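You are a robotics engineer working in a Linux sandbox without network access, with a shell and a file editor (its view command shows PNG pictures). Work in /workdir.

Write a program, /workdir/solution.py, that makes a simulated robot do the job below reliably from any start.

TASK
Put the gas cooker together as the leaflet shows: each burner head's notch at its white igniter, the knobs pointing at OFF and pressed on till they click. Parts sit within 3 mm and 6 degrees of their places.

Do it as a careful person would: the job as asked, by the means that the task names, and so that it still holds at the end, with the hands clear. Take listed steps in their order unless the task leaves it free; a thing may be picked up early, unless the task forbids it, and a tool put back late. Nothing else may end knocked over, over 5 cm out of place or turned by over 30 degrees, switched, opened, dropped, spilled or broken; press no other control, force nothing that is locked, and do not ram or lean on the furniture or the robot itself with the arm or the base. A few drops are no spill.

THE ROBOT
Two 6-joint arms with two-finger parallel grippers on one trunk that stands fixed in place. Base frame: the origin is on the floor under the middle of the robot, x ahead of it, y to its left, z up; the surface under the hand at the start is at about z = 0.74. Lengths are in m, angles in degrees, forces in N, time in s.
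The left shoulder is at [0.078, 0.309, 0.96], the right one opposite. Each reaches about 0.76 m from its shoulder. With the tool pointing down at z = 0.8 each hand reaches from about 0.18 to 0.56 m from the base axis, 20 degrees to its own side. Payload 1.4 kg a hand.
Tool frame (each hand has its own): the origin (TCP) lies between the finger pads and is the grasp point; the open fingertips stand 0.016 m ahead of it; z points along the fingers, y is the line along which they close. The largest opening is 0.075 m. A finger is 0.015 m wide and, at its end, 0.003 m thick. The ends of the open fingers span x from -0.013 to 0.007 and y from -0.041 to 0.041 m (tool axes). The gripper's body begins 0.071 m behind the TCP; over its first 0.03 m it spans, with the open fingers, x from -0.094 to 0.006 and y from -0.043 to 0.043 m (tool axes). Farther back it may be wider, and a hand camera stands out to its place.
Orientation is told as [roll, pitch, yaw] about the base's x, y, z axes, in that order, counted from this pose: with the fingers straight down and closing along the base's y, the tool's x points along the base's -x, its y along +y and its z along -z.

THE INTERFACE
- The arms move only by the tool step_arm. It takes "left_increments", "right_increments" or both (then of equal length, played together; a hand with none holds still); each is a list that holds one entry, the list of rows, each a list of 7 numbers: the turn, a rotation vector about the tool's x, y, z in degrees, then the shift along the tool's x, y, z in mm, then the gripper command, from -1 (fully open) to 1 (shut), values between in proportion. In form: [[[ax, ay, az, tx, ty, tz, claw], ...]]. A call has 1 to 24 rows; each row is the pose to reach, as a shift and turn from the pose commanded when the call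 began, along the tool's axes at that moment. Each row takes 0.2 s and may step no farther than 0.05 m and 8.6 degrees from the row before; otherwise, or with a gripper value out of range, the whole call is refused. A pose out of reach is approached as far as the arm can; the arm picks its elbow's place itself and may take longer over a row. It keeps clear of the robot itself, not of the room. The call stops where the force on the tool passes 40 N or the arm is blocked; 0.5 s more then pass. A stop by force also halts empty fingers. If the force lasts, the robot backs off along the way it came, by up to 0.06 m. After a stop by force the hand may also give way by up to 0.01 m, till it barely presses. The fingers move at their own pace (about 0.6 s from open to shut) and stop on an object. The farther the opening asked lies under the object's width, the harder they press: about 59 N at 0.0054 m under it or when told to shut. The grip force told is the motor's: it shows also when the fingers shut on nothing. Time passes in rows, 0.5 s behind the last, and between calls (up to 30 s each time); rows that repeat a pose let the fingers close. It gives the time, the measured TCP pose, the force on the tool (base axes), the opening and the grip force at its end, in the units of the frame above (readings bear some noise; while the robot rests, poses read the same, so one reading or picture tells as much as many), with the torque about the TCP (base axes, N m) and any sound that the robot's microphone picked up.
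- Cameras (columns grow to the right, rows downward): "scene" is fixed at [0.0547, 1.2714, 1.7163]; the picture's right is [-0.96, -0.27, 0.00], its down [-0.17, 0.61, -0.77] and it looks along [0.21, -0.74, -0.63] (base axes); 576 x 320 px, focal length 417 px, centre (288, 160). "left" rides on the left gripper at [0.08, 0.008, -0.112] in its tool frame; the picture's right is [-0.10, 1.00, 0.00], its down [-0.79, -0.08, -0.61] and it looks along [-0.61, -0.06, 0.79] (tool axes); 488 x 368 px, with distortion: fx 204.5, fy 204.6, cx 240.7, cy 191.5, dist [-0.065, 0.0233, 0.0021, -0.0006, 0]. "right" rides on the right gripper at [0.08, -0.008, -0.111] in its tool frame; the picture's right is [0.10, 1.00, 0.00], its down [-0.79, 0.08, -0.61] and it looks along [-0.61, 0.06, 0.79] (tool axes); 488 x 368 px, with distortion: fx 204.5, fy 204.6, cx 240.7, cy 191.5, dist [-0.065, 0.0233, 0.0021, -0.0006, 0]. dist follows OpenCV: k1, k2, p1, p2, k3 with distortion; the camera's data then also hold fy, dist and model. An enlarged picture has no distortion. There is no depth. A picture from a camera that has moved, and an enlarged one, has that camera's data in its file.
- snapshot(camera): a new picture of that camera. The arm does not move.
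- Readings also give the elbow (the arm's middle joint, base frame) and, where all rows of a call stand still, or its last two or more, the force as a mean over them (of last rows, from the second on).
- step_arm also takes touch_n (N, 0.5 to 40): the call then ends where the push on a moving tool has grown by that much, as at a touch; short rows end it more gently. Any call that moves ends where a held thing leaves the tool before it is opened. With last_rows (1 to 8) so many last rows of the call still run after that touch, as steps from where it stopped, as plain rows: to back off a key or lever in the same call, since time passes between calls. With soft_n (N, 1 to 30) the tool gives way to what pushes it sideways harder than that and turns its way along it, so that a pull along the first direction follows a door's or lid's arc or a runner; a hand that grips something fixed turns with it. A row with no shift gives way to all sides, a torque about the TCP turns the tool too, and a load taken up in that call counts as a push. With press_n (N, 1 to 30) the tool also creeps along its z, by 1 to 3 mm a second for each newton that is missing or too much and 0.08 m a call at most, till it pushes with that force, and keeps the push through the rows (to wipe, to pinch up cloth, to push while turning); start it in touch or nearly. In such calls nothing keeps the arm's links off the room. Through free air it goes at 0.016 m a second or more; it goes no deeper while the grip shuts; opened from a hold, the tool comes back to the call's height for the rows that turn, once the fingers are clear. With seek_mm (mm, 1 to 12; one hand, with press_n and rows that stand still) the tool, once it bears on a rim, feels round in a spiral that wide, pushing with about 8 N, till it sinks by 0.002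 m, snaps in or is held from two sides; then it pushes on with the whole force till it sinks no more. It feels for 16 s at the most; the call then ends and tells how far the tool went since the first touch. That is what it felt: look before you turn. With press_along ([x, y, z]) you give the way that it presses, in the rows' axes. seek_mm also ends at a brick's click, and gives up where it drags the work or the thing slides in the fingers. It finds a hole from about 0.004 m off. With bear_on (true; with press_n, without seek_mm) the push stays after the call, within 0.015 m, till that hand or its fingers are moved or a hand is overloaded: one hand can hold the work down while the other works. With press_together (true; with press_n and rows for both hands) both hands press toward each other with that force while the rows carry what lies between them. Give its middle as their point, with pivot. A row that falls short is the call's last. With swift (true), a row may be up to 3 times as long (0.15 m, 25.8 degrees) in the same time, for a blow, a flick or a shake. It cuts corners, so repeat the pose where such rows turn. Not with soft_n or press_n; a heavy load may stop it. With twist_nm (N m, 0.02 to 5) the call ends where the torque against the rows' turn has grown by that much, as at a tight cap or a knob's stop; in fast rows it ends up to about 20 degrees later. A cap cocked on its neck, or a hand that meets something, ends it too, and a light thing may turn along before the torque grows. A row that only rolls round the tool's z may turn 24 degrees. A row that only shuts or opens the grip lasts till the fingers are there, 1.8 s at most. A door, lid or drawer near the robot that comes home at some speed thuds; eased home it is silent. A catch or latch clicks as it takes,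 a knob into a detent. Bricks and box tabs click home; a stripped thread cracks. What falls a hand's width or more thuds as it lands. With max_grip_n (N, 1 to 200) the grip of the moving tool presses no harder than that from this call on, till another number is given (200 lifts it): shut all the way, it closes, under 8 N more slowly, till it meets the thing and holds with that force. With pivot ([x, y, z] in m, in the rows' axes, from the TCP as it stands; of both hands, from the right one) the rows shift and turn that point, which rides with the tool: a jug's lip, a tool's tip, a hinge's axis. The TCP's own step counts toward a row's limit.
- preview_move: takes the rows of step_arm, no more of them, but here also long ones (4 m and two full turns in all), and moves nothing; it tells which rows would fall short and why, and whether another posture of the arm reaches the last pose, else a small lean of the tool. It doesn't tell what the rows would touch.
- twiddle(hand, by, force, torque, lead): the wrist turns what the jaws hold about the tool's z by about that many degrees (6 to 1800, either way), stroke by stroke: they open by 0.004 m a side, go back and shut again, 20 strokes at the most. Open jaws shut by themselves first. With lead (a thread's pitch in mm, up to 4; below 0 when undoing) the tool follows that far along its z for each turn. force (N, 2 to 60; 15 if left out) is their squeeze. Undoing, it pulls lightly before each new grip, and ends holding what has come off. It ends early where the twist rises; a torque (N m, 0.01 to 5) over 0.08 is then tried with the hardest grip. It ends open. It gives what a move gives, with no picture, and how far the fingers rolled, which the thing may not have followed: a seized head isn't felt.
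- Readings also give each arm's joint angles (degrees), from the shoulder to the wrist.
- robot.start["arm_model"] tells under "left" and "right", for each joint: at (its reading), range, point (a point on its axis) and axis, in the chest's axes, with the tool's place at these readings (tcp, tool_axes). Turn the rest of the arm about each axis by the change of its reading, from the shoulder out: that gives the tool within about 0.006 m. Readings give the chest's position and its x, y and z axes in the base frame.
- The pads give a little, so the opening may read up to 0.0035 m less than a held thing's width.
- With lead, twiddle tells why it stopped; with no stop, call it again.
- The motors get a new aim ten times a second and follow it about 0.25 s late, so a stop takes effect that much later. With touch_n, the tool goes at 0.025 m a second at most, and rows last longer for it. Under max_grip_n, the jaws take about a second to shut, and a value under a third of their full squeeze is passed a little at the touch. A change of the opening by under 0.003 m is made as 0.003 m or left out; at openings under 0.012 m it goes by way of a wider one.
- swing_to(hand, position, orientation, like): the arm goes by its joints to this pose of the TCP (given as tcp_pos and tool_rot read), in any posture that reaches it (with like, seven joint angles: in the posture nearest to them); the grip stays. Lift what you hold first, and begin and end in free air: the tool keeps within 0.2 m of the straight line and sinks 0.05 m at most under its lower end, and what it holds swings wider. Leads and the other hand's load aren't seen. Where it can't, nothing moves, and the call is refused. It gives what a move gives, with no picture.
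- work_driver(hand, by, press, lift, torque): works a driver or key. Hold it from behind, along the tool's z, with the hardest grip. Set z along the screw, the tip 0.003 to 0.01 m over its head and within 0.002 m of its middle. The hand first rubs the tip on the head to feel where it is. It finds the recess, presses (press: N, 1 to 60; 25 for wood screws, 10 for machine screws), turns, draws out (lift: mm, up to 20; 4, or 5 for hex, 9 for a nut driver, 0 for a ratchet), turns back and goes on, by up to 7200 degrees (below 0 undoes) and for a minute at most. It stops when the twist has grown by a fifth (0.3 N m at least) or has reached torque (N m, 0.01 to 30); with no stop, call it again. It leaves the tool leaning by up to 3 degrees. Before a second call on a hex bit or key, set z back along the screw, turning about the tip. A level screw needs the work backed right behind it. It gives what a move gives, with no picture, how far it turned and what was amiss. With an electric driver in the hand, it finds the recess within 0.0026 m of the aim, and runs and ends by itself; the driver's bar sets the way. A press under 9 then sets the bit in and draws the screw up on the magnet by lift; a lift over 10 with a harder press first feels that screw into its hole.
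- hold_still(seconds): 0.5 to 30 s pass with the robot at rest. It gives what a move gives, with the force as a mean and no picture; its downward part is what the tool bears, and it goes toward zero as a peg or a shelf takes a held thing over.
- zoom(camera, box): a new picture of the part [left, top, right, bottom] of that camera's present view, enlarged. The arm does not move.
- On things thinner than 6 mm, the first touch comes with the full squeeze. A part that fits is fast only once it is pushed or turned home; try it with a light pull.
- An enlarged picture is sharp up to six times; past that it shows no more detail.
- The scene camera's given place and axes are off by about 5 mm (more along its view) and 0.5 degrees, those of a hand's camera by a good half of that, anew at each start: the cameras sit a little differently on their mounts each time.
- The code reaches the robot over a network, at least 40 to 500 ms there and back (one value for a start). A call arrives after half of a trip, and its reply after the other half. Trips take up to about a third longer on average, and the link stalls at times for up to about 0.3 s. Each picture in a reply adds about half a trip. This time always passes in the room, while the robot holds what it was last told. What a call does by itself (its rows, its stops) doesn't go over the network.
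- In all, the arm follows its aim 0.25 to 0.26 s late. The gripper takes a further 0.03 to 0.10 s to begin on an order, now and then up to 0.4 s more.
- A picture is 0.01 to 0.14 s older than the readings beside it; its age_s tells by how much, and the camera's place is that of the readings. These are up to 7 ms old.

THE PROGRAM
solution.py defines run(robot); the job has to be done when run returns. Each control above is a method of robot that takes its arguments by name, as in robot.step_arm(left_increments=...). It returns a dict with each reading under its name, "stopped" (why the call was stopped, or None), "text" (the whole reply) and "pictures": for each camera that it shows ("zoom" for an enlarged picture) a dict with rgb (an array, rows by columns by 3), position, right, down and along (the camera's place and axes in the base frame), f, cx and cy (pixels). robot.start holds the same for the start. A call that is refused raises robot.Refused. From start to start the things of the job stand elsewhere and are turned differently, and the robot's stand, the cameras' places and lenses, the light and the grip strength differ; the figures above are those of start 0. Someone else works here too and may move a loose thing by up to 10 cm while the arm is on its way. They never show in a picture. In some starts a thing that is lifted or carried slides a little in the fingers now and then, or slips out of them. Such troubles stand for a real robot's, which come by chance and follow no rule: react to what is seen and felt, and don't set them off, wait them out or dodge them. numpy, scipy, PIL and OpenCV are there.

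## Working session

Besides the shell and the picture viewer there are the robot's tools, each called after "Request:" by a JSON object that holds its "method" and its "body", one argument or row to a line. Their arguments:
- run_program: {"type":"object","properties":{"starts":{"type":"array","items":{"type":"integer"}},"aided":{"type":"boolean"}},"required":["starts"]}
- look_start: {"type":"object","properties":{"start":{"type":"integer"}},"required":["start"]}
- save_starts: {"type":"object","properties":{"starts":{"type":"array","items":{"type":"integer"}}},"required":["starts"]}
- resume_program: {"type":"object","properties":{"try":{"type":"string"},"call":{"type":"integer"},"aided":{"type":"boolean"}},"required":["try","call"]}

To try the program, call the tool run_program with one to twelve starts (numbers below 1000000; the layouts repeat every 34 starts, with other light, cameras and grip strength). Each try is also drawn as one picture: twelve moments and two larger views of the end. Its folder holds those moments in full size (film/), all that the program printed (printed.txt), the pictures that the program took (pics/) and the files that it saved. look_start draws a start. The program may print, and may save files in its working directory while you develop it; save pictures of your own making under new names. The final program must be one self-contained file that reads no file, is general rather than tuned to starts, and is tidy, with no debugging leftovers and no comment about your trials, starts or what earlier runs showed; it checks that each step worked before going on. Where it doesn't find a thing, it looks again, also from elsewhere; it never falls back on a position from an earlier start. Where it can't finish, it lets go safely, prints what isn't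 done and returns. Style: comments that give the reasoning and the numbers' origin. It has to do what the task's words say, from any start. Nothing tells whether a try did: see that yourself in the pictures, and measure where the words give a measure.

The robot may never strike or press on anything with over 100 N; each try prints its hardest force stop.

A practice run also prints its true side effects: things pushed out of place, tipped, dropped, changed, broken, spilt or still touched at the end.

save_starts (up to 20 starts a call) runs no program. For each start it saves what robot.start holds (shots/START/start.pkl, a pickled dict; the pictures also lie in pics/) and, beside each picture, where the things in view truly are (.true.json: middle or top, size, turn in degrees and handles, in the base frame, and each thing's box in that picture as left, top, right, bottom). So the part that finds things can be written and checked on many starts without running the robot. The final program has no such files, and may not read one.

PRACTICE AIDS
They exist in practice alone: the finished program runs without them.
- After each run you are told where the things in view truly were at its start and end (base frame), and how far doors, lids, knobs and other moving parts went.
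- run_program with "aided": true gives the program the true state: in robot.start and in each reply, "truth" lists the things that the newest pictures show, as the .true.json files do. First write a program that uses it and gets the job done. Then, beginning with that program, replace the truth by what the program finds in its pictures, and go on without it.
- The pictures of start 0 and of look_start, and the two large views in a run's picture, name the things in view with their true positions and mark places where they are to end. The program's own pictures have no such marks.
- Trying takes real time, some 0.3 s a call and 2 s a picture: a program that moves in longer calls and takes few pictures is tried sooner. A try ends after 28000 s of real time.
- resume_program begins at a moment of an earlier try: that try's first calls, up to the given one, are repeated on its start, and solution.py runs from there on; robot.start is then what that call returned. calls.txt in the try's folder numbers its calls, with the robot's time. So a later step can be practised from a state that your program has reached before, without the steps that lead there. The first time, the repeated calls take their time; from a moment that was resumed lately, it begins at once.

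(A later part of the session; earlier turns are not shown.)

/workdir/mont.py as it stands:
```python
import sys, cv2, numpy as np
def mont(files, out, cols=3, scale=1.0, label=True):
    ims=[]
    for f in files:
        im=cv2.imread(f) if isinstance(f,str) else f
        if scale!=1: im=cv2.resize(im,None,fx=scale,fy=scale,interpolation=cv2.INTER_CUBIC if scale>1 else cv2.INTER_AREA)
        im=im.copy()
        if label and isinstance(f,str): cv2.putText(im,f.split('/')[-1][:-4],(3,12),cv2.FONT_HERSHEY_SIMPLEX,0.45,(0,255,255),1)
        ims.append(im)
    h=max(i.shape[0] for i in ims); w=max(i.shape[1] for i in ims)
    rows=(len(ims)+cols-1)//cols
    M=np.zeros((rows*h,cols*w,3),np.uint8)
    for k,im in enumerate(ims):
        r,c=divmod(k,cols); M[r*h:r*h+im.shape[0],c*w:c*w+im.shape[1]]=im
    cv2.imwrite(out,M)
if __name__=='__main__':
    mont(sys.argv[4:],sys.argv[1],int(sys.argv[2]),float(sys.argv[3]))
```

```bash
cd /workdir; cat > kin.py <<'EOF'
import numpy as np
from scipy.spatial.transform import Rotation as Rot
R0=np.diag([-1.,1.,-1.])
def rpy2R(r): return Rot.from_euler('xyz',r,degrees=True).as_matrix()@R0
def R2rpy(R): return Rot.from_matrix(R@R0).as_euler('xyz',degrees=True)
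def rv(v): return Rot.from_rotvec(v).as_matrix()
def Rz(a): return rv([0,0,a])
def Ry(a): return rv([0,a,0])
def Rx(a): return rv([a,0,0])
def T_(R,p):
    T=np.eye(4);T[:3,:3]=R;T[:3,3]=p;return T
BASE={'left':np.array([.06,.3,.96]),'right':np.array([.06,-.3,.96])}
L1=.264; L2=np.hypot(.06,.245); B2=np.arctan2(.06,.245); L3=.0741; L4=.1663; OFF=.044
def fk(hand,a):
    """a: azimuth, shoulder, elbow, pitch, yaw, roll (rad)"""
    R=Rz(a[0]);p=BASE[hand]+R@[.02,0,0]
    R=R@Ry(a[1]);p=p+R@[0,0,L1]
    R=R@Ry(a[2]);p=p+R@[-.06,0,.245]
    R=R@Ry(a[3]);p=p+R@[0,0,L3]
    R=R@Rx(a[4])@Rz(a[5]);p=p+R@[OFF,0,L4]
    return T_(R,p)
def ik(hand,T):
    R=T[:3,:3];w=T[:3,3]-R@[OFF,0,L4]-BASE[hand]
    a0=np.arctan2(w[1],w[0]);Q=Rz(-a0)@R;w=Rz(-a0)@w
    a4=-np.arcsin(np.clip(Q[1,2],-1,1));ph=np.arctan2(Q[0,2],Q[2,2])%(2*np.pi)
    M=Rx(-a4)@Ry(-ph)@Q;a5=np.arctan2(M[1,0],M[0,0])
    u=w[0]-.02-L3*np.sin(ph);v=w[2]-L3*np.cos(ph);d=np.hypot(u,v)
    c=(d*d-L1*L1-L2*L2)/(2*L1*L2)
    if abs(c)>1: return None
    e=np.arccos(c);a1=np.arctan2(u,v)-np.arctan2(L2*np.sin(e),L1+L2*np.cos(e))
    a2=e+B2
    return np.array([a0,a1,a2,ph-a1-a2,a4,a5])
def from_read(hand,j):
    j=np.radians(j)
    if hand=='left': return np.array([-j[0],j[1],j[3],j[4],np.pi/2-j[5],j[6]])
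    return np.array([j[0],j[1],j[3],j[4],j[5]-np.pi/2,-j[6]])
if __name__=='__main__':
    import pickle
    np.set_printoptions(precision=4,suppress=True,linewidth=200)
    for s in [0,3,5]:
        d=pickle.load(open(f'shots/{s}/start.pkl','rb'))
        for h in ['left','right']:
            a=from_read(h,d['arm_model'][h]['at']);T=fk(h,a)
            print(h,T[:3,3],R2rpy(T[:3,:3]),d[h+'_tcp_pos'],d[h+'_tool_rot'],np.degrees(a),np.degrees(ik(h,T)))
EOF
python3 kin.py
python3 - <<'EOF'
import sys; sys.path.insert(0,'/workdir')
import json,numpy as np
from kin import *
for s in range(34):
    d=json.load(open(f'/workdir/shots/{s}/pics/000_scene.true.json'))['things']
    c=d[0];yaw=np.radians(c['yaw']);C=np.array(c['centre'][:2])
    def loc(x,y): return C+Rz(yaw)[:2,:2]@[x,y]
    def dd(p): return '%.2f/%.2f'%tuple(np.linalg.norm(np.array(p[:2])-BASE[h][:2]) for h in('left','right'))
    print(s,c['yaw'],'BIG',dd(loc(-.11,.03)),'SM',dd(loc(.09,.03)),'K',dd(loc(-.05,-.08)),dd(loc(.03,-.08)),'|',' '.join(t['name'][:1]+t['name'].split()[-1][:2]+' '+dd(t['centre']) for t in d[1:12]))
EOF
```

```text
left [0.3007 0.3983 0.9847] [ 0.6327 -0.4149 51.5984] [0.2839, 0.4327, 0.9851] [0.7, 0.2, 0.3] [ 25.94   5.76  97.39  76.75  -0.75 -25.66] [ 25.94   5.76  97.39  76.75  -0.75 -25.66]
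right [ 0.3155 -0.1868  0.9877] [ 0.2993 -0.9659 55.0019] [0.2969, -0.1508, 0.9884] [1.0, -0.3, 0.3] [ 27.62   9.33  92.55  77.4   -0.71 -27.38] [ 27.62   9.33  92.55  77.4   -0.71 -27.38]
left [0.3025 0.3842 0.9852] [ 1.2932  0.3743 44.0565] [0.2899, 0.4146, 0.986] [0.7, 1.2, 0.2] [ 22.14   6.18  96.95  77.7   -1.06 -21.92] [ 22.14   6.18  96.95  77.7   -1.06 -21.92]
right [ 0.3245 -0.2492  1.0257] [ 0.4526 -0.8268 24.9406] [0.3204, -0.2308, 1.0259] [0.8, -0.6, 0.1] [ 12.51   8.98  84.29  86.02  -0.62 -12.43] [ 12.51   8.98  84.29  86.02  -0.62 -12.43]
left [0.3003 0.1244 0.9892] [  0.3404  -0.4734 -83.3717] [0.2614, 0.0809, 0.9894] [-0.4, -0.4, -0.1] [-41.75  11.96  89.14  78.32   0.06  41.62] [-41.75  11.96  89.14  78.32   0.06  41.62]
right [ 0.3262 -0.1717  0.9887] [ 0.1685 -1.0105 58.733 ] [0.3052, -0.1343, 0.9893] [0.9, -0.4, 0.4] [ 29.54  12.69  88.28  78.23  -0.64 -29.19] [ 29.54  12.69  88.28  78.23  -0.64 -29.19]
0 -101.0 BIG 0.51/0.73 SM 0.53/0.57 K 0.40/0.62 0.41/0.55 | btr 0.35/0.88 lhe 0.47/0.28 bri 0.40/0.34 lca 0.22/0.59 psu 0.47/0.89 btr 0.68/0.32 she 0.24/0.72 sca 0.35/0.41 psu 0.80/0.56 ckn 0.27/0.45 ckn 0.26/0.53
1 -86.0 BIG 0.43/0.72 SM 0.50/0.59 K 0.34/0.61 0.37/0.55 | btr 0.46/0.95 lhe 0.41/0.32 bri 0.32/0.42 lca 0.43/0.85 psu 0.67/1.09 btr 0.60/0.30 she 0.23/0.73 sca 0.26/0.48 psu 0.67/0.51 ckn 0.23/0.54 ckn 0.19/0.59
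2 -91.0 BIG 0.53/0.82 SM 0.56/0.68 K 0.42/0.71 0.43/0.64 | btr 0.44/0.95 lhe 0.42/0.37 bri 0.36/0.44 lca 0.33/0.79 psu 0.63/1.07 btr 0.63/0.40 she 0.28/0.68 sca 0.34/0.52 psu 0.76/0.63 ckn 0.30/0.58 ckn 0.32/0.64
3 -90.0 BIG 0.57/0.76 SM 0.63/0.65 K 0.48/0.64 0.51/0.59 | btr 0.41/0.88 lhe 0.69/0.52 bri 0.50/0.43 lca 0.33/0.63 psu 0.59/0.96 btr 0.75/0.34 she 0.31/0.73 sca 0.44/0.48 psu 0.86/0.52 ckn 0.40/0.53 ckn 0.37/0.58
4 -102.0 BIG 0.46/0.83 SM 0.42/0.64 K 0.33/0.74 0.31/0.66 | btr 0.41/0.98 lhe 0.40/0.34 bri 0.28/0.40 lca 0.19/0.72 psu 0.60/1.09 btr 0.60/0.26 she 0.30/0.86 sca 0.21/0.50 psu 0.61/0.54 ckn 0.19/0.58 ckn 0.17/0.65
5 92.0 BIG 0.49/0.61 SM 0.45/0.76 K 0.57/0.74 0.56/0.79 | btr 0.39/0.91 lhe 0.45/0.28 bri 0.47/0.40 lca 0.22/0.65 psu 0.56/0.99 btr 0.70/0.34 she 0.23/0.72 sca 0.31/0.42 psu 0.68/0.55 ckn 0.28/0.51 ckn 0.31/0.61
6 -88.0 BIG 0.58/0.88 SM 0.60/0.75 K 0.47/0.76 0.48/0.70 | btr 0.51/1.01 lhe 0.50/0.45 bri 0.42/0.51 lca 0.32/0.74 psu 0.68/1.10 btr 0.68/0.41 she 0.35/0.82 sca 0.33/0.53 psu 0.81/0.66 ckn 0.38/0.59 ckn 0.33/0.62
7 -90.0 BIG 0.53/0.79 SM 0.57/0.65 K 0.42/0.67 0.44/0.61 | btr 0.52/1.05 lhe 0.45/0.36 bri 0.37/0.46 lca 0.48/0.88 psu 0.65/1.07 btr 0.63/0.37 she 0.38/0.83 sca 0.32/0.51 psu 0.79/0.64 ckn 0.32/0.60 ckn 0.27/0.67
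8 96.0 BIG 0.48/0.47 SM 0.36/0.60 K 0.53/0.59 0.49/0.64 | btr 0.44/0.97 lhe 0.36/0.29 bri 0.30/0.39 lca 0.24/0.79 psu 0.66/1.11 btr 0.58/0.18 she 0.32/0.79 sca 0.24/0.47 psu 0.67/0.37 ckn 0.19/0.53 ckn 0.17/0.63
9 -90.0 BIG 0.47/0.71 SM 0.53/0.58 K 0.37/0.60 0.41/0.53 | btr 0.41/0.94 lhe 0.40/0.38 bri 0.56/0.36 lca 0.41/0.83 psu 0.58/0.96 btr 0.66/0.31 she 0.20/0.68 sca 0.30/0.42 psu 0.79/0.57 ckn 0.29/0.52 ckn 0.22/0.62
10 -91.0 BIG 0.42/0.64 SM 0.50/0.50 K 0.33/0.53 0.38/0.46 | btr 0.28/0.83 lhe 0.42/0.29 bri 0.32/0.37 lca 0.18/0.58 psu 0.42/0.86 btr 0.61/0.23 she 0.17/0.68 sca 0.60/0.39 psu 0.78/0.45 ckn 0.24/0.43 ckn 0.21/0.50
11 99.0 BIG 0.59/0.66 SM 0.51/0.76 K 0.66/0.78 0.64/0.82 | btr 0.52/1.04 lhe 0.47/0.42 bri 0.40/0.50 lca 0.35/0.79 psu 0.66/1.09 btr 0.63/0.39 she 0.37/0.86 sca 0.32/0.56 psu 0.79/0.65 ckn 0.34/0.65 ckn 0.32/0.70
12 88.0 BIG 0.35/0.58 SM 0.35/0.75 K 0.45/0.69 0.45/0.76 | btr 0.41/0.98 lhe 0.32/0.36 bri 0.24/0.44 lca 0.20/0.72 psu 0.49/0.99 btr 0.54/0.28 she 0.27/0.83 sca 0.21/0.51 psu 0.62/0.56 ckn 0.16/0.57 ckn 0.19/0.65
13 85.0 BIG 0.50/0.64 SM 0.49/0.80 K 0.60/0.76 0.59/0.82 | btr 0.58/1.09 lhe 0.42/0.41 bri 0.34/0.51 lca 0.35/0.83 psu 0.75/1.12 btr 0.63/0.43 she 0.38/0.91 sca 0.29/0.56 psu 0.77/0.63 ckn 0.25/0.61 ckn 0.32/0.73
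14 -92.0 BIG 0.59/0.80 SM 0.64/0.67 K 0.49/0.68 0.51/0.62 | btr 0.49/0.99 lhe 0.52/0.43 bri 0.41/0.44 lca 0.36/0.71 psu 0.69/1.10 btr 0.68/0.36 she 0.49/0.88 sca 0.44/0.52 psu 0.82/0.57 ckn 0.35/0.55 ckn 0.40/0.59
15 -85.0 BIG 0.47/0.82 SM 0.50/0.68 K 0.36/0.71 0.37/0.64 | btr 0.53/1.08 lhe 0.40/0.36 bri 0.30/0.45 lca 0.26/0.77 psu 0.61/1.05 btr 0.58/0.30 she 0.45/0.95 sca 0.24/0.58 psu 0.65/0.51 ckn 0.26/0.66 ckn 0.20/0.67
16 -91.0 BIG 0.57/0.78 SM 0.62/0.66 K 0.47/0.66 0.50/0.61 | btr 0.52/1.01 lhe 0.51/0.38 bri 0.45/0.45 lca 0.51/0.86 psu 0.66/1.05 btr 0.75/0.43 she 0.39/0.82 sca 0.39/0.56 psu 0.84/0.63 ckn 0.34/0.52 ckn 0.34/0.60
17 -91.0 BIG 0.57/0.84 SM 0.59/0.70 K 0.46/0.72 0.47/0.66 | btr 0.52/1.02 lhe 0.46/0.41 bri 0.41/0.50 lca 0.36/0.82 psu 0.67/1.10 btr 0.60/0.37 she 0.44/0.87 sca 0.36/0.55 psu 0.72/0.60 ckn 0.35/0.61 ckn 0.34/0.67
18 -82.0 BIG 0.54/0.78 SM 0.61/0.67 K 0.45/0.66 0.49/0.61 | btr 0.50/0.99 lhe 0.61/0.40 bri 0.41/0.38 lca 0.50/0.88 psu 0.72/1.12 btr 0.73/0.38 she 0.38/0.85 sca 0.38/0.49 psu 0.83/0.68 ckn 0.34/0.63 ckn 0.34/0.57
19 -92.0 BIG 0.45/0.69 SM 0.52/0.54 K 0.36/0.57 0.39/0.51 | btr 0.40/0.94 lhe 0.44/0.32 bri 0.32/0.40 lca 0.50/0.89 psu 0.56/1.04 btr 0.61/0.32 she 0.31/0.79 sca 0.28/0.48 psu 0.75/0.54 ckn 0.23/0.55 ckn 0.24/0.71
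20 -90.0 BIG 0.49/0.77 SM 0.53/0.63 K 0.38/0.66 0.40/0.59 | btr 0.45/0.99 lhe 0.43/0.37 bri 0.36/0.45 lca 0.29/0.72 psu 0.54/1.00 btr 0.60/0.31 she 0.32/0.81 sca 0.31/0.51 psu 0.72/0.57 ckn 0.30/0.58 ckn 0.28/0.64
21 -89.0 BIG 0.47/0.77 SM 0.50/0.63 K 0.36/0.66 0.38/0.59 | btr 0.40/0.95 lhe 0.37/0.40 bri 0.29/0.47 lca 0.25/0.78 psu 0.56/1.06 btr 0.58/0.39 she 0.49/0.93 sca 0.24/0.53 psu 0.73/0.59 ckn 0.24/0.61 ckn 0.26/0.67
22 -90.0 BIG 0.45/0.82 SM 0.45/0.66 K 0.33/0.72 0.33/0.65 | btr 0.41/0.96 lhe 0.45/0.47 bri 0.34/0.43 lca 0.25/0.73 psu 0.68/1.15 btr 0.57/0.32 she 0.27/0.80 sca 0.24/0.51 psu 0.67/0.61 ckn 0.24/0.59 ckn 0.21/0.65
23 -86.0 BIG 0.40/0.66 SM 0.49/0.53 K 0.32/0.55 0.36/0.48 | btr 0.37/0.85 lhe 0.42/0.28 bri 0.64/0.38 lca 0.18/0.59 psu 0.57/0.97 btr 0.60/0.24 she 0.16/0.69 sca 0.33/0.37 psu 0.79/0.42 ckn 0.25/0.48 ckn 0.17/0.50
24 -86.0 BIG 0.51/0.86 SM 0.53/0.72 K 0.40/0.74 0.41/0.68 | btr 0.51/1.03 lhe 0.57/0.54 bri 0.31/0.50 lca 0.29/0.76 psu 0.76/1.18 btr 0.56/0.37 she 0.37/0.87 sca 0.37/0.40 psu 0.74/0.55 ckn 0.27/0.61 ckn 0.28/0.67
25 93.0 BIG 0.53/0.66 SM 0.49/0.79 K 0.62/0.78 0.61/0.83 | btr 0.53/0.99 lhe 0.55/0.38 bri 0.52/0.46 lca 0.30/0.71 psu 0.71/1.09 btr 0.74/0.42 she 0.34/0.82 sca 0.40/0.49 psu 0.77/0.60 ckn 0.35/0.55 ckn 0.31/0.62
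26 -92.0 BIG 0.47/0.76 SM 0.51/0.61 K 0.37/0.65 0.39/0.58 | btr 0.52/1.06 lhe 0.52/0.35 bri 0.35/0.44 lca 0.27/0.73 psu 0.54/0.96 btr 0.70/0.34 she 0.27/0.79 sca 0.28/0.49 psu 0.73/0.55 ckn 0.23/0.57 ckn 0.24/0.63
27 -78.0 BIG 0.46/0.78 SM 0.52/0.66 K 0.36/0.66 0.40/0.60 | btr 0.49/1.03 lhe 0.38/0.37 bri 0.29/0.45 lca 0.27/0.79 psu 0.62/1.06 btr 0.59/0.32 she 0.42/0.89 sca 0.22/0.54 psu 0.69/0.51 ckn 0.17/0.59 ckn 0.24/0.67
28 -88.0 BIG 0.51/0.74 SM 0.58/0.62 K 0.42/0.63 0.45/0.57 | btr 0.34/0.90 lhe 0.43/0.38 bri 0.31/0.41 lca 0.26/0.68 psu 0.52/0.95 btr 0.58/0.30 she 0.27/0.75 sca 0.31/0.57 psu 0.75/0.50 ckn 0.25/0.51 ckn 0.22/0.57
29 -90.0 BIG 0.49/0.77 SM 0.53/0.63 K 0.38/0.66 0.40/0.59 | btr 0.43/0.94 lhe 0.57/0.45 bri 0.42/0.37 lca 0.66/1.01 psu 0.64/1.12 btr 0.66/0.35 she 0.39/0.83 sca 0.33/0.45 psu 0.80/0.55 ckn 0.29/0.57 ckn 0.27/0.71
30 -94.0 BIG 0.48/0.70 SM 0.54/0.56 K 0.38/0.59 0.41/0.52 | btr 0.46/0.99 lhe 0.43/0.30 bri 0.35/0.43 lca 0.24/0.66 psu 0.66/1.03 btr 0.60/0.30 she 0.40/0.83 sca 0.23/0.77 psu 0.78/0.54 ckn 0.25/0.49 ckn 0.21/0.55
31 -81.0 BIG 0.56/0.77 SM 0.65/0.68 K 0.48/0.64 0.52/0.60 | btr 0.46/0.95 lhe 0.50/0.40 bri 0.43/0.46 lca 0.33/0.71 psu 0.61/0.96 btr 0.67/0.40 she 0.34/0.79 sca 0.31/0.53 psu 0.86/0.65 ckn 0.36/0.57 ckn 0.33/0.63
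32 -91.0 BIG 0.53/0.78 SM 0.57/0.64 K 0.42/0.66 0.44/0.60 | btr 0.41/0.91 lhe 0.54/0.38 bri 0.41/0.39 lca 0.25/0.68 psu 0.62/1.06 btr 0.68/0.35 she 0.34/0.79 sca 0.34/0.56 psu 0.81/0.62 ckn 0.30/0.50 ckn 0.28/0.60
33 -82.0 BIG 0.46/0.75 SM 0.53/0.63 K 0.37/0.63 0.41/0.58 | btr 0.39/0.93 lhe 0.48/0.34 bri 0.34/0.40 lca 0.26/0.80 psu 0.56/0.98 btr 0.64/0.28 she 0.42/0.86 sca 0.28/0.47 psu 0.69/0.47 ckn 0.24/0.59 ckn 0.22/0.71
```

```bash
cd /workdir; sed -i 's/np.pi\/2-j\[5\],j\[6\]\])/np.pi\/2-j[5],-j[6]])/; s/j\[5\]-np.pi\/2,-j\[6\]\])/j[5]-np.pi\/2,j[6]])/' kin.py; python3 kin.py
cat > solution.py <<'EOF'
import sys,os,time,pickle
print(os.getcwd(), os.path.exists('/workdir/kin.py'))
sys.path.insert(0,'/workdir')
from kin import *
np.set_printoptions(precision=4,suppress=True,linewidth=200)
def down(az,tilt,roll):
    return Rz(np.radians(az))@Ry(np.pi-np.radians(tilt))@Rz(np.radians(roll))
def run(robot):
    t0=time.time()
    log=[]
    def sw(h,p,R):
        r=robot.swing_to(hand=h,position=list(map(float,p)),orientation=list(map(float,R2rpy(R))))
        print('swing',p,R2rpy(R),'->',r[h+'_tcp_pos'],r[h+'_tool_rot'],r[h+'_force'],r['time'],r['stopped'],list(r['pictures']),time.time()-t0)
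        return r
    def snap(h,box=None):
        r=robot.snapshot(camera=h) if box is None else robot.zoom(camera=h,box=box)
        print(r['text'][:300],list(r['pictures']),time.time()-t0)
        log.append(r)
    sw('right',[.3,-.35,1.0],down(0,0,0))
    r=sw('left',[.42,.3,.95],down(0,0,0)); print(r['text'])
    snap('left')
    r=robot.step_arm(left_increments=[[[0,0,0,-20,0,0,-1],[0,0,0,-40,0,0,-1],[0,0,0,-60,0,0,-1]]]); print(r['text'],list(r['pictures']),time.time()-t0)
    r=robot.hold_still(seconds=1.0); print(r['text'],list(r['pictures']),time.time()-t0)
    snap('left')
    snap('left',[140,60,340,210])
    sw('left',[.56,.32,.87],down(0,15,0))
    snap('left')
    snap('left',[170,80,310,185])
    sw('left',[.56,.12,.87],down(-20,20,0))
    snap('left')
    snap('left',[170,80,310,185])
    sw('left',[.48,.215,.85],down(0,0,0))
    snap('left')
    snap('left',[140,60,340,210])
    sw('left',[.48,.215,.95],down(0,0,0))
    sw('left',[.386,.592,.95],down(40,0,0))
    sw('left',[.386,.592,.81],down(40,0,0))
    snap('left')
    snap('left',[120,30,360,210])
    sw('left',[.56,.6,.86],down(30,25,0))
    snap('left')
    snap('left',[120,30,360,210])
    sw('left',[.335,.324,.9],down(0,0,0))
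    sw('left',[.335,.324,.80],down(0,0,0))
    snap('left')
    snap('left',[170,80,310,185])
    sw('left',[.36,.23,.80],down(0,0,0))
    snap('left')
    snap('left',[140,60,340,210])
    sw('left',[.32,.01,.80],down(-45,0,0))
    snap('left')
    snap('left',[140,60,340,210])
    snap('scene')
    pickle.dump(log,open('log.pkl','wb'))
EOF
```

```text
left [0.2841 0.4326 0.9852] [0.7193 0.2346 0.2821] [0.2839, 0.4327, 0.9851] [0.7, 0.2, 0.3] [25.94  5.76 97.39 76.75 -0.75 25.66] [25.94  5.76 97.39 76.75 -0.75 25.66]
right [ 0.2967 -0.151   0.9882] [ 0.9616 -0.3128  0.2418] [0.2969, -0.1508, 0.9884] [1.0, -0.3, 0.3] [27.62  9.33 92.55 77.4  -0.71 27.38] [27.62  9.33 92.55 77.4  -0.71 27.38]
left [0.2901 0.4147 0.9858] [0.6735 1.1657 0.2192] [0.2899, 0.4146, 0.986] [0.7, 1.2, 0.2] [22.14  6.18 96.95 77.7  -1.06 21.92] [22.14  6.18 96.95 77.7  -1.06 21.92]
right [ 0.3204 -0.2307  1.0259] [ 0.7583 -0.5599  0.0801] [0.3204, -0.2308, 1.0259] [0.8, -0.6, 0.1] [12.51  8.98 84.29 86.02 -0.62 12.43] [12.51  8.98 84.29 86.02 -0.62 12.43]
left [0.2614 0.0808 0.9893] [-0.4301 -0.3937 -0.1288] [0.2614, 0.0809, 0.9894] [-0.4, -0.4, -0.1] [-41.75  11.96  89.14  78.32   0.06 -41.62] [-41.75  11.96  89.14  78.32   0.06 -41.62]
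right [ 0.3051 -0.1343  0.9892] [ 0.9489 -0.3863  0.3513] [0.3052, -0.1343, 0.9893] [0.9, -0.4, 0.4] [29.54 12.69 88.28 78.23 -0.64 29.19] [29.54 12.69 88.28 78.23 -0.64 29.19]
```

Request:
{"method": "run_program", "body": {
  "starts": [2],
  "aided": true
}}

```text
start 2: the program crashed; ended at 11 s after 17 calls; force stops 0; side effects: none; picture: runs/005_start2/film.png
truly, at the start (base frame, m): gas cooker middle [0.559, 0.215, 0.786], turned -91.0 degrees; burner tray middle [0.386, 0.592, 0.747], turned 164.0 degrees; large burner head middle [0.31, -0.032, 0.753], turned 10.0 degrees; brass flame ring middle [0.325, 0.053, 0.747], turned 177.0 degrees; large burner cap middle [0.366, 0.431, 0.747], turned 173.0 degrees; pan support middle [0.596, 0.623, 0.77], turned 95.0 degrees; burner tray middle [0.449, -0.191, 0.747], turned -144.0 degrees; small burner head middle [0.335, 0.324, 0.753], turned 102.0 degrees; small burner cap middle [0.354, 0.132, 0.747], turned -100.0 degrees; pan support middle [0.674, -0.151, 0.77], turned 50.0 degrees; control knob middle [0.348, 0.202, 0.75], turned 95.0 degrees; control knob middle [0.374, 0.259, 0.75], turned 179.0 degrees
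truly, at the end (base frame, m): gas cooker middle [0.559, 0.215, 0.786], turned -91.0 degrees; large burner head middle [0.31, -0.032, 0.753], turned 10.0 degrees; brass flame ring middle [0.325, 0.053, 0.747], turned 177.0 degrees; large burner cap middle [0.366, 0.431, 0.747], turned 173.0 degrees; pan support middle [0.596, 0.623, 0.77], turned 95.0 degrees; burner tray middle [0.449, -0.191, 0.747], turned -144.0 degrees; small burner head middle [0.335, 0.324, 0.753], turned 102.0 degrees; small burner cap middle [0.354, 0.132, 0.747], turned -100.0 degrees; pan support middle [0.674, -0.151, 0.77], turned 50.0 degrees; control knob middle [0.348, 0.202, 0.75], turned 95.0 degrees; control knob middle [0.374, 0.259, 0.75], turned 179.0 degrees; cooker leaflet middle [0.829, 0.268, 0.873], turned -88.0 degrees
about the tool's z of: [120.0, -120.0]
chest position: [0.0001, -0.0, 0.96]
chest axes: [[1.0, 0.0, 0.0], [0.0, 1.0, 0.0], [0.0, 0.0, 1.0]] [] 3.3474249839782715
time: 5.8
left_tcp_pos: [0.4788, 0.2986, 0.9541]
left_tool_rot: [0.0, -1.2, -0.6]
left_force: [-5.3, -1.3, -1.0]
left_mean force: [-5.28, -0.23, -1.39]
left_torque: [-0.05, 0.0, -0.08]
left_width: 0.075
left_grip_force: 0.1
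left_joint angles: [0.2, 46.4, 0.0, 45.1, 87.2, 90.0, -0.3]
left_elbow: [0.271, 0.2991, 1.142]
right_tcp_pos: [0.3047, -0.3512, 0.9987]
right_tool_rot: [-0.5, -0.4, -0.3]
right_force: [3.4, -0.3, -0.3]
right_mean force: [3.38, -0.08, 1.01]
right_torque: [-0.08, -0.1, -0.03]
right_width: 0.075
right_grip_force: 0.1
right_joint angles: [-9.8, 4.2, 0.0, 95.9, 79.3, 90.5, -9.5]
right_elbow: [0.0989, -0.307, 1.2232]
chest position: [0.0001, -0.0, 0.96]
chest axes: [[1.0, 0.0, 0.0], [0.0, 1.0, 0.0], [0.0, 0.0, 1.0]] [] 4.415559530258179
taken ['left'] 5.192499876022339
2.35 times; it has an f, cx and cy of its own ['zoom'] 5.7793591022491455
swing [0.56, 0.32, 0.87] [  0. -15.   0.] -> [0.5611, 0.319, 0.8777] [0.3, -15.7, 0.2] [0.4, -0.9, 2.5] 7.2 None [] 6.455747604370117
taken ['left'] 6.9519243240356445
3.40 times; it has an f, cx and cy of its own ['zoom'] 7.4927263259887695
swing [0.56, 0.12, 0.87] [  0. -20. -20.] -> [0.5564, 0.1125, 0.8737] [0.0, -20.4, -21.1] [-7.5, 2.0, -1.2] 8.7 None [] 8.280678272247314
taken ['left'] 8.876712083816528
3.40 times; it has an f, cx and cy of its own ['zoom'] 9.404606580734253
swing [0.48, 0.215, 0.85] [0. 0. 0.] -> [0.4823, 0.2165, 0.843] [0.0, 0.3, -0.1] [13.3, -2.5, -1.1] 10.1 None [] 9.972803592681885
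taken ['left'] 10.379257202148438
2.35 times; it has an f, cx and cy of its own ['zoom'] 10.756540536880493
Traceback (most recent call last):
  File "solution.py", line 35, in run
    sw('left',[.48,.215,.95],down(0,0,0))
    ~~^^^^^^^^^^^^^^^^^^^^^^^^^^^^^^^^^^^
  File "solution.py", line 12, in sw
    r=robot.swing_to(hand=h,position=list(map(float,p)),orientation=list(map(float,R2rpy(R))))
Refused: it found no way there; nothing moved
```

```bash
cd /workdir; head -c 3500 runs/005_start2/printed.txt; cat runs/005_start2/calls.txt | cut -c1-200; python3 mont.py tmp/m.png 3 1.2 runs/005_start2/pics/0{0[1-9],1}*png; ls runs/005_start2 runs/005_start2/pics
```

```text
/workdir/runs/005_start2 True
swing [0.3, -0.35, 1.0] [0. 0. 0.] -> [0.3047, -0.3508, 0.9989] [-0.6, -0.4, -0.4] [-0.3, 1.0, -1.1] 1.4 None [] 0.8903331756591797
swing [0.42, 0.3, 0.95] [0. 0. 0.] -> [0.4174, 0.2984, 0.9531] [0.0, -0.5, -0.8] [-10.0, -0.8, -3.9] 2.7 None [] 1.6828651428222656
time: 2.7
left_tcp_pos: [0.4174, 0.2984, 0.9531]
left_tool_rot: [0.0, -0.5, -0.8]
left_force: [-10.0, -0.8, -3.9]
left_torque: [-0.02, -0.04, -0.1]
left_width: 0.075
left_grip_force: 0.0
left_joint angles: [0.3, 28.8, 0.0, 74.4, 76.4, 90.0, -0.4]
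left_elbow: [0.207, 0.2989, 1.1911]
right_tcp_pos: [0.3049, -0.3513, 0.9988]
right_tool_rot: [-0.5, -0.5, -0.4]
right_force: [3.7, 0.1, 2.6]
right_torque: [-0.05, -0.04, -0.04]
right_width: 0.075
right_grip_force: 0.0
right_joint angles: [-9.9, 4.2, 0.0, 95.9, 79.3, 90.5, -9.5]
right_elbow: [0.0989, -0.307, 1.2232]
chest position: [0.0001, -0.0001, 0.96]
chest axes: [[1.0, -0.0001, 0.0], [0.0001, 1.0, 0.0], [0.0, 0.0, 1.0]]
taken ['left'] 2.3603997230529785
time: 4.1
left_tcp_pos: [0.4784, 0.2987, 0.9541]
left_tool_rot: [0.0, -1.1, -0.6]
left_force: [-11.0, -0.2, -3.4]
left_torque: [0.01, -0.09, -0.06]
left_width: 0.075
left_grip_force: 0.1
left_joint angles: [0.2, 46.5, 0.0, 45.1, 87.3, 90.0, -0.4]
left_elbow: [0.271, 0.2991, 1.142]
right_tcp_pos: [0.3048, -0.3512, 0.9988]
right_tool_rot: [-0.5, -0.5, -0.3]
right_force: [3.4, -0.2, 1.7]
right_torque: [-0.07, -0.06, -0.05]
right_width: 0.075
right_grip_force: 0.1
right_joint angles: [-9.8, 4.2, 0.0, 95.9, 79.3, 90.5, -9.5]
right_elbow: [0.0989, -0.307, 1.2232]
left joints allow a turn about the tool's z of: [120.0, -120.0]
chest position: [0.0001, -0.0, 0.96]
chest axes: [[1.0, 0.0, 0.0], [0.0, 1.0, 0.0], [0.0, 0.0, 1.0]] [] 3.3474249839782715
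time: 5.8
left_tcp_pos: [0.4788, 0.2986, 0.9541]
left_tool_rot: [0.0, -1.2, -0.6]
left_force: [-5.3, -1.3, -1.0]
left_mean force: [-5.28, -0.23, -1.39]
left_torque: [-0.05, 0.0, -0.08]
left_width: 0.075
left_grip_force: 0.1
left_joint angles: [0.2, 46.4, 0.0, 45.1, 87.2, 90.0, -0.3]
left_elbow: [0.271, 0.2991, 1.142]
right_tcp_pos: [0.3047, -0.3512, 0.9987]
right_tool_rot: [-0.5, -0.4, -0.3]
right_force: [3.4, -0.3, -0.3]
right_mean force: [3.38, -0.08, 1.01]
right_torque: [-0.08, -0.1, -0.03]
right_width: 0.075
right_grip_force: 0.1
right_joint angles: [-9.8, 4.2, 0.0, 95.9, 79.3, 90.5, -9.5]
right_elbow: [0.0989, -0.307, 1.2232]
chest position: [0.0001, -0.0, 0.96]
chest axes: [[1.0, 0.0, 0.0], [0.0, 1.0, 0.0], [0.0, 0.0, 1.0]] [] 4.415559530258179
taken ['left'] 5.192499876022339
2.35 times; it has an f, cx and cy of its own ['zoom'] 5.7793591022491455
swing [0.56, 0.32, 0.87] [  0. -15.   0.] -> [0.5611, 0.319, 0.8777] [0.3, -15.7, 0.2] [0.4, -0.9, 2.5] 7.2 None [] 6.455747604370117
taken ['left'] 6.9519243240356445
3.40 times; it has an f, cx and cy of its own ['zoom'] 7.4927263259887695
swing [0.56, 0.12, 0.87] [  0. -20. -20.] -> [0.5564, 0.1125, 0.8737] [0.0, -20.4, -21.1] [-7.5, 2.0, -1.2] 8.7 None [] 8.280678272247314
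taken ['left'] 8.876712083816528
3.40 times; it has an f, cx and cy of its own ['zoom'] 9.404606580734253
swing [0.48, 0.215, 0.85] [0. 0. 0.] -> [0.4823, 0.2165, 0.843] [0.0, 0.3, -0.1] [13.3, -2.5, -1.1] 10.1 None [] 9.972803592681885
taken ['left'] 10.379257202148438
2.35 times; it has an f, cx and cy of its own ['zoom'] 10.756540536880493
Traceback (most recent call last):
2 2.7 s swing_to
3 2.8 s snapshot
4 4.1 s step_arm
5 5.8 s hold_still
6 5.9 s snapshot
7 6.1 s zoom
8 7.2 s swing_to
9 7.3 s snapshot
10 7.5 s zoom
11 8.7 s swing_to
12 8.8 s snapshot
13 9.1 s zoom
14 10.1 s swing_to
15 10.3 s snapshot
16 10.5 s zoom
runs/005_start2:
calls.txt
film
film.png
pics
printed.txt
solution.py

runs/005_start2/pics:
000_left.json
000_left.png
000_right.json
000_right.png
000_scene.json
000_scene.png
003_left.json
003_left.png
007_left.json
007_left.png
008_zoom.json
008_zoom.png
010_left.json
010_left.png
011_zoom.json
011_zoom.png
013_left.json
013_left.png
014_zoom.json
014_zoom.png
016_left.json
016_left.png
017_zoom.json
017_zoom.png
```

View /workdir/tmp/m.png

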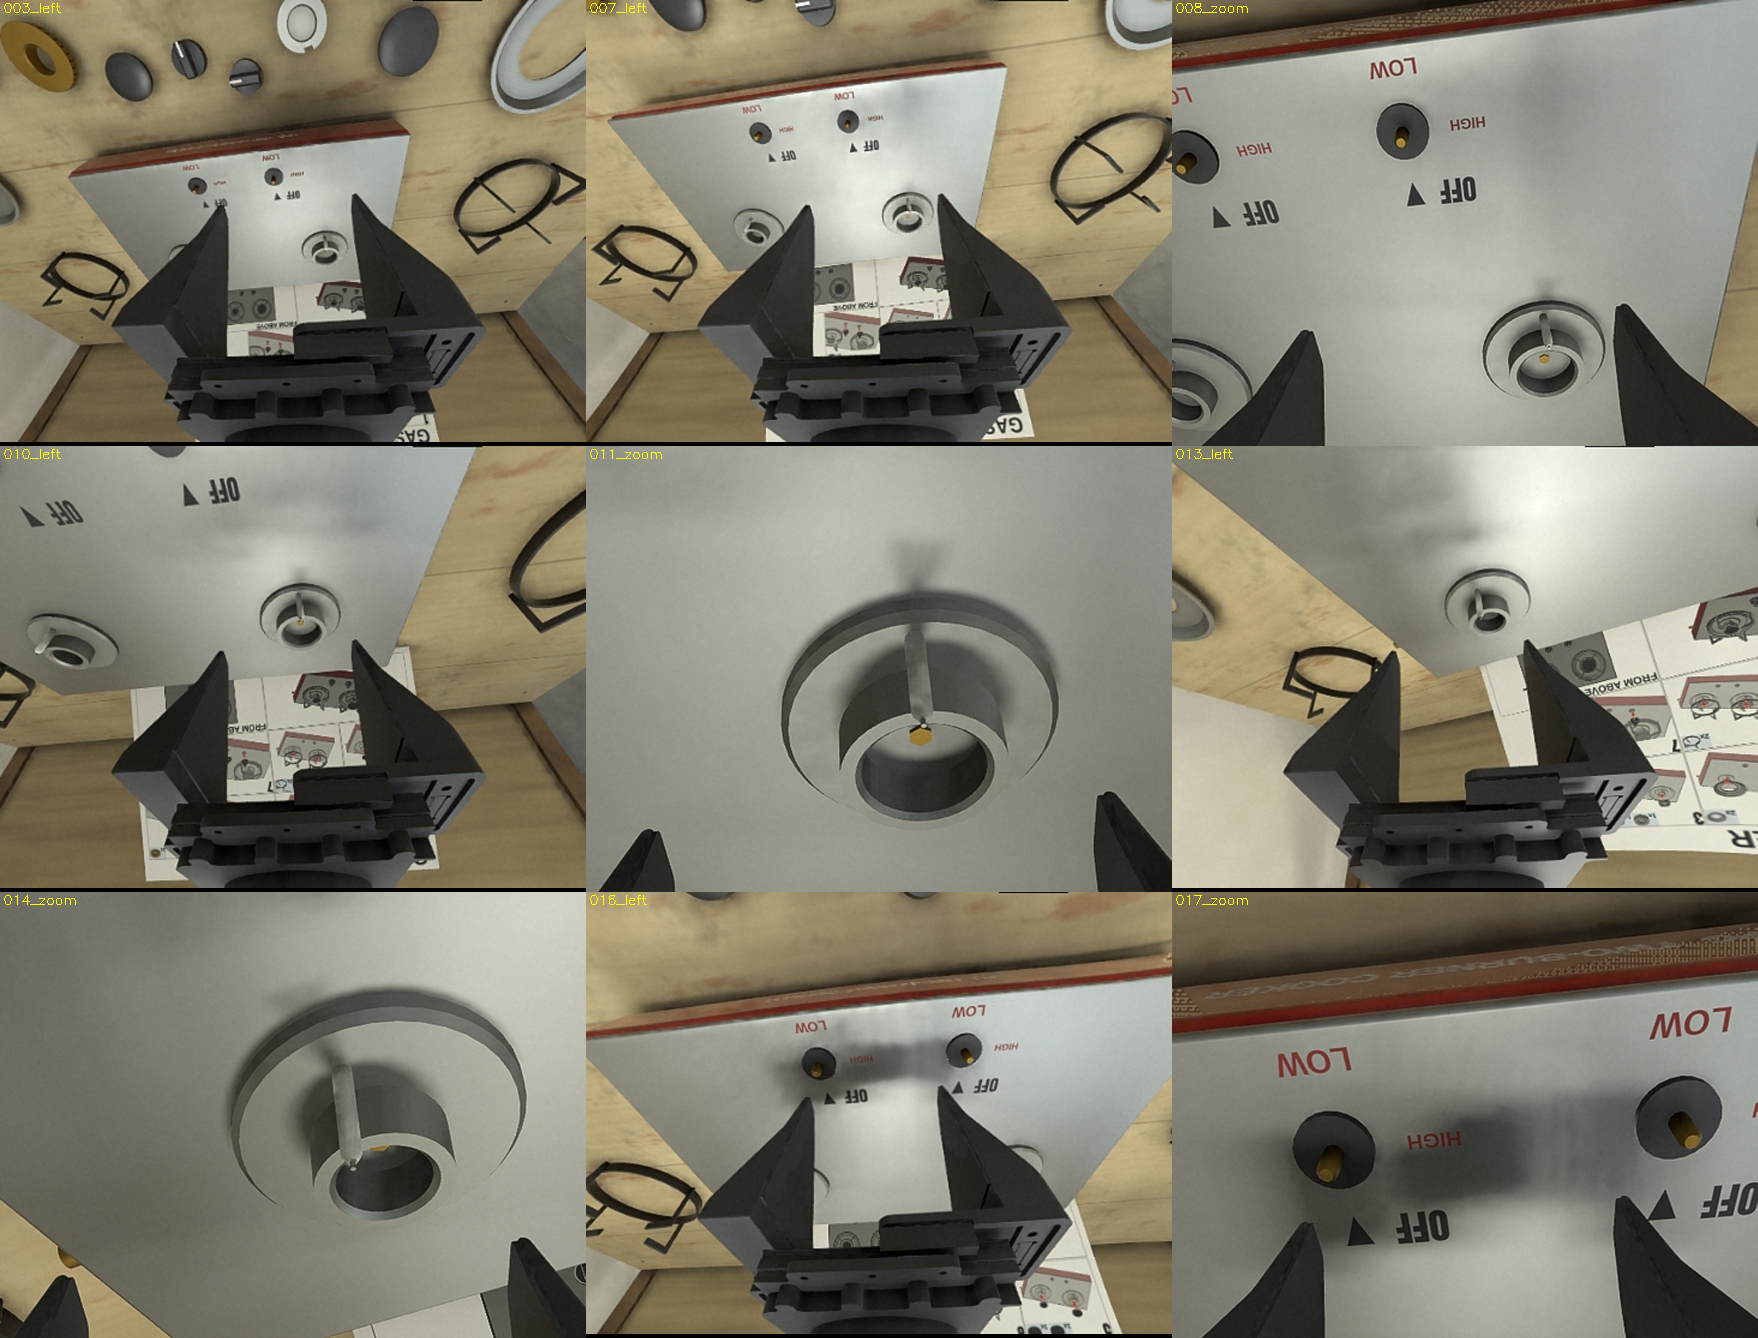

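```bash
cd /workdir; cat > dev.py <<'EOF'
import sys,os,time,pickle
from kin import *
np.set_printoptions(precision=4,suppress=True,linewidth=200)
def down(az,tilt,roll):
    return Rz(np.radians(az))@Ry(np.pi-np.radians(tilt))@Rz(np.radians(roll))
LIM=np.radians([[-140,140],[-85,115],[16,172],[-86,86],[-86,86],[-116,116]])
def ok(h,T):
    a=ik(h,T)
    return a is not None and np.all(a>LIM[:,0]) and np.all(a<LIM[:,1])
def project(p,X):
    X=np.asarray(X,float)-p['position']
    x,y,z=X@p['right'],X@p['down'],X@p['along']
    x,y=x/z,y/z
    if 'dist' in p:
        k1,k2,p1,p2,k3=p['dist'];r2=x*x+y*y;k=1+k1*r2+k2*r2*r2
        x,y=x*k+2*p1*x*y+p2*(r2+2*x*x),y*k+p1*(r2+2*y*y)+2*p2*x*y
    return np.stack([p['f']*x+p['cx'],p.get('fy',p['f'])*y+p['cy']],-1)
class D:
    def __init__(s,robot):
        s.robot=robot;s.r=robot.start;s.log=[];s.t0=time.time()
    def sw(s,h,p,R):
        if not ok(h,T_(R,p)): print('my ik says no',p,R2rpy(R)); return None
        try: r=s.robot.swing_to(hand=h,position=list(map(float,p)),orientation=list(map(float,R2rpy(R))))
        except s.robot.Refused as e: print('refused',p,R2rpy(R),e); return None
        print('swing',np.array(p),R2rpy(R),'->',r[h+'_tcp_pos'],r[h+'_tool_rot'],r[h+'_force'],r['time'],r['stopped'])
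        s.r=r;return r
    def snap(s,h,box=None,tag=''):
        r=s.robot.snapshot(camera=h) if box is None else s.robot.zoom(camera=h,box=[float(b) for b in box])
        p=list(r['pictures'].values())[0]
        s.log.append(dict(pic=p,read={k:v for k,v in s.r.items() if k not in('pictures','text')},truth=r.get('truth'),tag=tag,cam=h))
        return p
    def save(s): pickle.dump(s.log,open('log.pkl','wb'))
EOF
cat > solution.py <<'EOF'
import sys
sys.path.insert(0,'/workdir')
from dev import *
def run(robot):
    d=D(robot)
    print(robot.start['truth'])
    d.sw('right',[.3,-.35,1.0],down(0,0,0))
    def view(tag,P,size,az,tilt,roll,up,back=0):
        P=np.array(P);R=down(az,tilt,roll)
        p=P+[0,0,up]-back*np.array([np.cos(np.radians(az)),np.sin(np.radians(az)),0])
        if d.sw('left',p,R) is None: return
        robot.hold_still(seconds=.5)
        pic=d.snap('left',tag=tag)
        uv=project(pic,P);r=size/np.linalg.norm(P-pic['position'])*204*.5+14
        d.snap('left',[max(0,uv[0]-r*1.33),max(0,uv[1]-r),min(487,uv[0]+r*1.33),min(367,uv[1]+r)],tag=tag)
    d.sw('left',[.386,.55,.95],down(40,0,0))
    view('tray',[.386,.592,.75],.15,40,0,0,.07,-.02)
    view('tray',[.386,.592,.75],.15,40,25,0,.07,.04)
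    view('tray',[.386,.592,.75],.15,40,-25,0,.12,-.1)
    d.sw('left',[.45,.55,.9],down(40,10,0))
    view('sup',[.596,.623,.77],.16,30,30,0,.1,.04)
    view('sup',[.596,.623,.77],.16,30,35,0,.05,.13)
    view('sup',[.596,.623,.77],.16,30,30,90,.1,.04)
    d.sw('left',[.45,.55,.9],down(40,10,0))
    view('cap',[.366,.431,.747],.06,20,25,0,.04,.02)
    d.sw('left',[.33,.4,.87],down(10,0,0))
    view('head',[.335,.324,.753],.05,0,0,0,.045,0)
    view('head',[.335,.324,.753],.05,0,30,0,.045,.02)
    view('head',[.335,.324,.753],.05,0,-25,0,.05,-.02)
    view('knob',[.348,.202,.75],.04,-20,0,0,.05,0)
    view('knob',[.348,.202,.75],.04,-20,30,0,.05,.02)
    view('knob',[.374,.259,.75],.04,-10,30,0,.05,.02)
    view('ring',[.325,.053,.747],.06,-40,0,0,.05,0)
    view('ring',[.325,.053,.747],.06,-40,30,0,.05,.02)
    view('lhead',[.31,-.032,.753],.06,-50,0,0,.045,0)
    view('lhead',[.31,-.032,.753],.06,-50,30,0,.045,.02)
    d.sw('left',[.35,.15,.92],down(-20,0,0))
    view('spin',[.48,.26,.8],.03,0,30,0,.04,.0)
    view('spin',[.48,.26,.8],.03,0,0,90,.04,.0)
    view('spin',[.48,.26,.8],.03,0,-10,-90,.04,.0)
    d.sw('left',[.45,.3,.92],down(0,10,0))
    view('big',[.59,.325,.81],.07,0,35,0,.05,.02)
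    view('big',[.59,.325,.81],.07,0,15,90,.06,.0)
    d.sw('left',[.45,.3,.95],down(0,10,0))
    for k,t in enumerate([20,30]):
        d.sw('left',[.5,.27,1.0],down(0,t+10,0))
        d.snap('left',tag='leaf')
    d.save()
EOF
```

```text
(no output)
```

Request:
{"method": "run_program", "body": {
  "starts": [2],
  "aided": true
}}

```text
start 2: the program ran to its end; ended at 73 s after 95 calls; force stops 0; side effects: none; picture: runs/006_start2/film.png
truly, at the start (base frame, m): gas cooker middle [0.559, 0.215, 0.786], turned -91.0 degrees; burner tray middle [0.386, 0.592, 0.747], turned 164.0 degrees; large burner head middle [0.31, -0.032, 0.753], turned 10.0 degrees; brass flame ring middle [0.325, 0.053, 0.747], turned 177.0 degrees; large burner cap middle [0.366, 0.431, 0.747], turned 173.0 degrees; pan support middle [0.596, 0.623, 0.77], turned 95.0 degrees; burner tray middle [0.449, -0.191, 0.747], turned -144.0 degrees; small burner head middle [0.335, 0.324, 0.753], turned 102.0 degrees; small burner cap middle [0.354, 0.132, 0.747], turned -100.0 degrees; pan support middle [0.674, -0.151, 0.77], turned 50.0 degrees; control knob middle [0.348, 0.202, 0.75], turned 95.0 degrees; control knob middle [0.374, 0.259, 0.75], turned 179.0 degrees
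truly, at the end (base frame, m): gas cooker middle [0.559, 0.215, 0.786], turned -91.0 degrees; burner tray middle [0.386, 0.592, 0.747], turned 164.0 degrees; large burner head middle [0.343, -0.095, 0.753], turned 9.0 degrees; brass flame ring middle [0.325, 0.053, 0.747], turned 177.0 degrees; large burner cap middle [0.366, 0.431, 0.747], turned 173.0 degrees; pan support middle [0.596, 0.623, 0.77], turned 95.0 degrees; burner tray middle [0.449, -0.191, 0.747], turned -144.0 degrees; small burner head middle [0.335, 0.324, 0.753], turned 102.0 degrees; small burner cap middle [0.354, 0.132, 0.747], turned -100.0 degrees; pan support middle [0.674, -0.151, 0.77], turned 50.0 degrees; control knob middle [0.348, 0.202, 0.75], turned 95.0 degrees; control knob middle [0.374, 0.259, 0.75], turned 179.0 degrees; cooker leaflet middle [0.829, 0.268, 0.873], turned -88.0 degrees
 0.4261, 0.7847] [0.1, -24.5, 20.8] [3.5, 1.7, -1.6] 20.9 None
swing [0.33 0.4  0.87] [-0. -0. 10.] -> [0.3282, 0.3985, 0.8697] [-0.4, -0.2, 10.7] [-5.4, -1.3, -1.1] 23.6 None
swing [0.335 0.324 0.798] [0. 0. 0.] -> [0.3394, 0.3237, 0.8027] [-0.4, -0.9, -0.4] [0.7, 0.7, 4.0] 24.6 None
swing [0.315 0.324 0.798] [  0. -30.   0.] -> [0.3176, 0.3244, 0.798] [-0.1, -29.5, 0.3] [4.0, 0.0, -1.9] 27.4 None
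swing [0.355 0.324 0.803] [ 0. 25.  0.] -> [0.3552, 0.3242, 0.8058] [-0.6, 24.4, -0.3] [-4.2, -0.7, -0.5] 30.6 None
swing [0.348 0.202 0.8  ] [  0.  -0. -20.] -> [0.3494, 0.2028, 0.7961] [0.2, 0.4, -20.3] [6.1, -1.6, -1.3] 33.3 None
swing [0.3292 0.2088 0.8   ] [ -0. -30. -20.] -> [0.3314, 0.2091, 0.7991] [0.4, -29.4, -20.3] [3.4, -2.1, -0.8] 36.1 None
swing [0.3543 0.2625 0.8   ] [ -0. -30. -10.] -> [0.3514, 0.2628, 0.8003] [0.3, -29.9, -9.6] [-2.4, -0.7, 1.4] 38.6 None
swing [0.325 0.053 0.797] [  0.  -0. -40.] -> [0.3246, 0.052, 0.7991] [-0.5, -0.6, -40.4] [-5.5, 4.4, 1.1] 41.6 None
swing [0.3097 0.0659 0.797 ] [ -0. -30. -40.] -> [0.3101, 0.0651, 0.7938] [-0.1, -29.2, -40.2] [4.6, -2.2, -0.9] 44.5 None
swing [ 0.31  -0.032  0.798] [  0.   0. -50.] -> [0.3123, -0.0301, 0.8017] [0.3, -0.7, -49.7] [-5.4, 7.2, 1.3] 47.6 None
swing [ 0.2971 -0.0167  0.798 ] [ -0. -30. -50.] -> [0.2971, -0.017, 0.7942] [-0.4, -29.2, -49.9] [4.0, -4.0, -2.5] 50.6 None
swing [0.35 0.15 0.92] [  0.  -0. -20.] -> [0.349, 0.1519, 0.9123] [0.5, 0.8, -20.6] [5.2, -3.9, -0.9] 53.4 None
swing [0.48 0.26 0.84] [  0. -30.   0.] -> [0.4817, 0.2579, 0.8418] [-0.6, -30.1, 0.4] [2.9, -0.8, 1.4] 54.5 None
swing [0.48 0.26 0.84] [  0.   0. -90.] -> [0.4801, 0.2631, 0.8435] [0.7, 0.5, -89.4] [-8.1, 2.0, -1.1] 57.4 None
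swing [0.48 0.26 0.84] [10.  0. 90.] -> [0.481, 0.259, 0.8441] [9.1, -0.2, 89.5] [0.8, 0.1, 0.8] 60.9 None
swing [0.45 0.3  0.92] [  0. -10.   0.] -> [0.4504, 0.3009, 0.9164] [0.1, -9.4, 0.5] [-1.4, -0.7, -0.3] 64.1 None
swing [0.57  0.325 0.86 ] [  0. -35.   0.] -> [0.5702, 0.3242, 0.8677] [0.2, -35.2, 0.2] [1.6, 0.2, 1.8] 65.2 None
swing [0.59  0.325 0.87 ] [ 15.  -0. -90.] -> [0.5895, 0.3251, 0.8741] [15.5, -0.7, -89.3] [-1.9, 1.0, -0.4] 68.1 None
swing [0.45 0.3  0.95] [  0. -10.   0.] -> [0.454, 0.2989, 0.9469] [0.1, -10.0, -0.6] [1.6, 0.2, 0.3] 71.0 None
swing [0.5  0.27 1.  ] [  0. -30.   0.] -> [0.4996, 0.2701, 0.9945] [-0.3, -28.9, -0.3] [10.5, -0.4, 3.8] 71.9 None
swing [0.5  0.27 1.  ] [  0. -40.   0.] -> [0.5018, 0.271, 0.996] [-0.2, -39.2, 0.0] [8.1, 0.1, 3.0] 73.2 None
```

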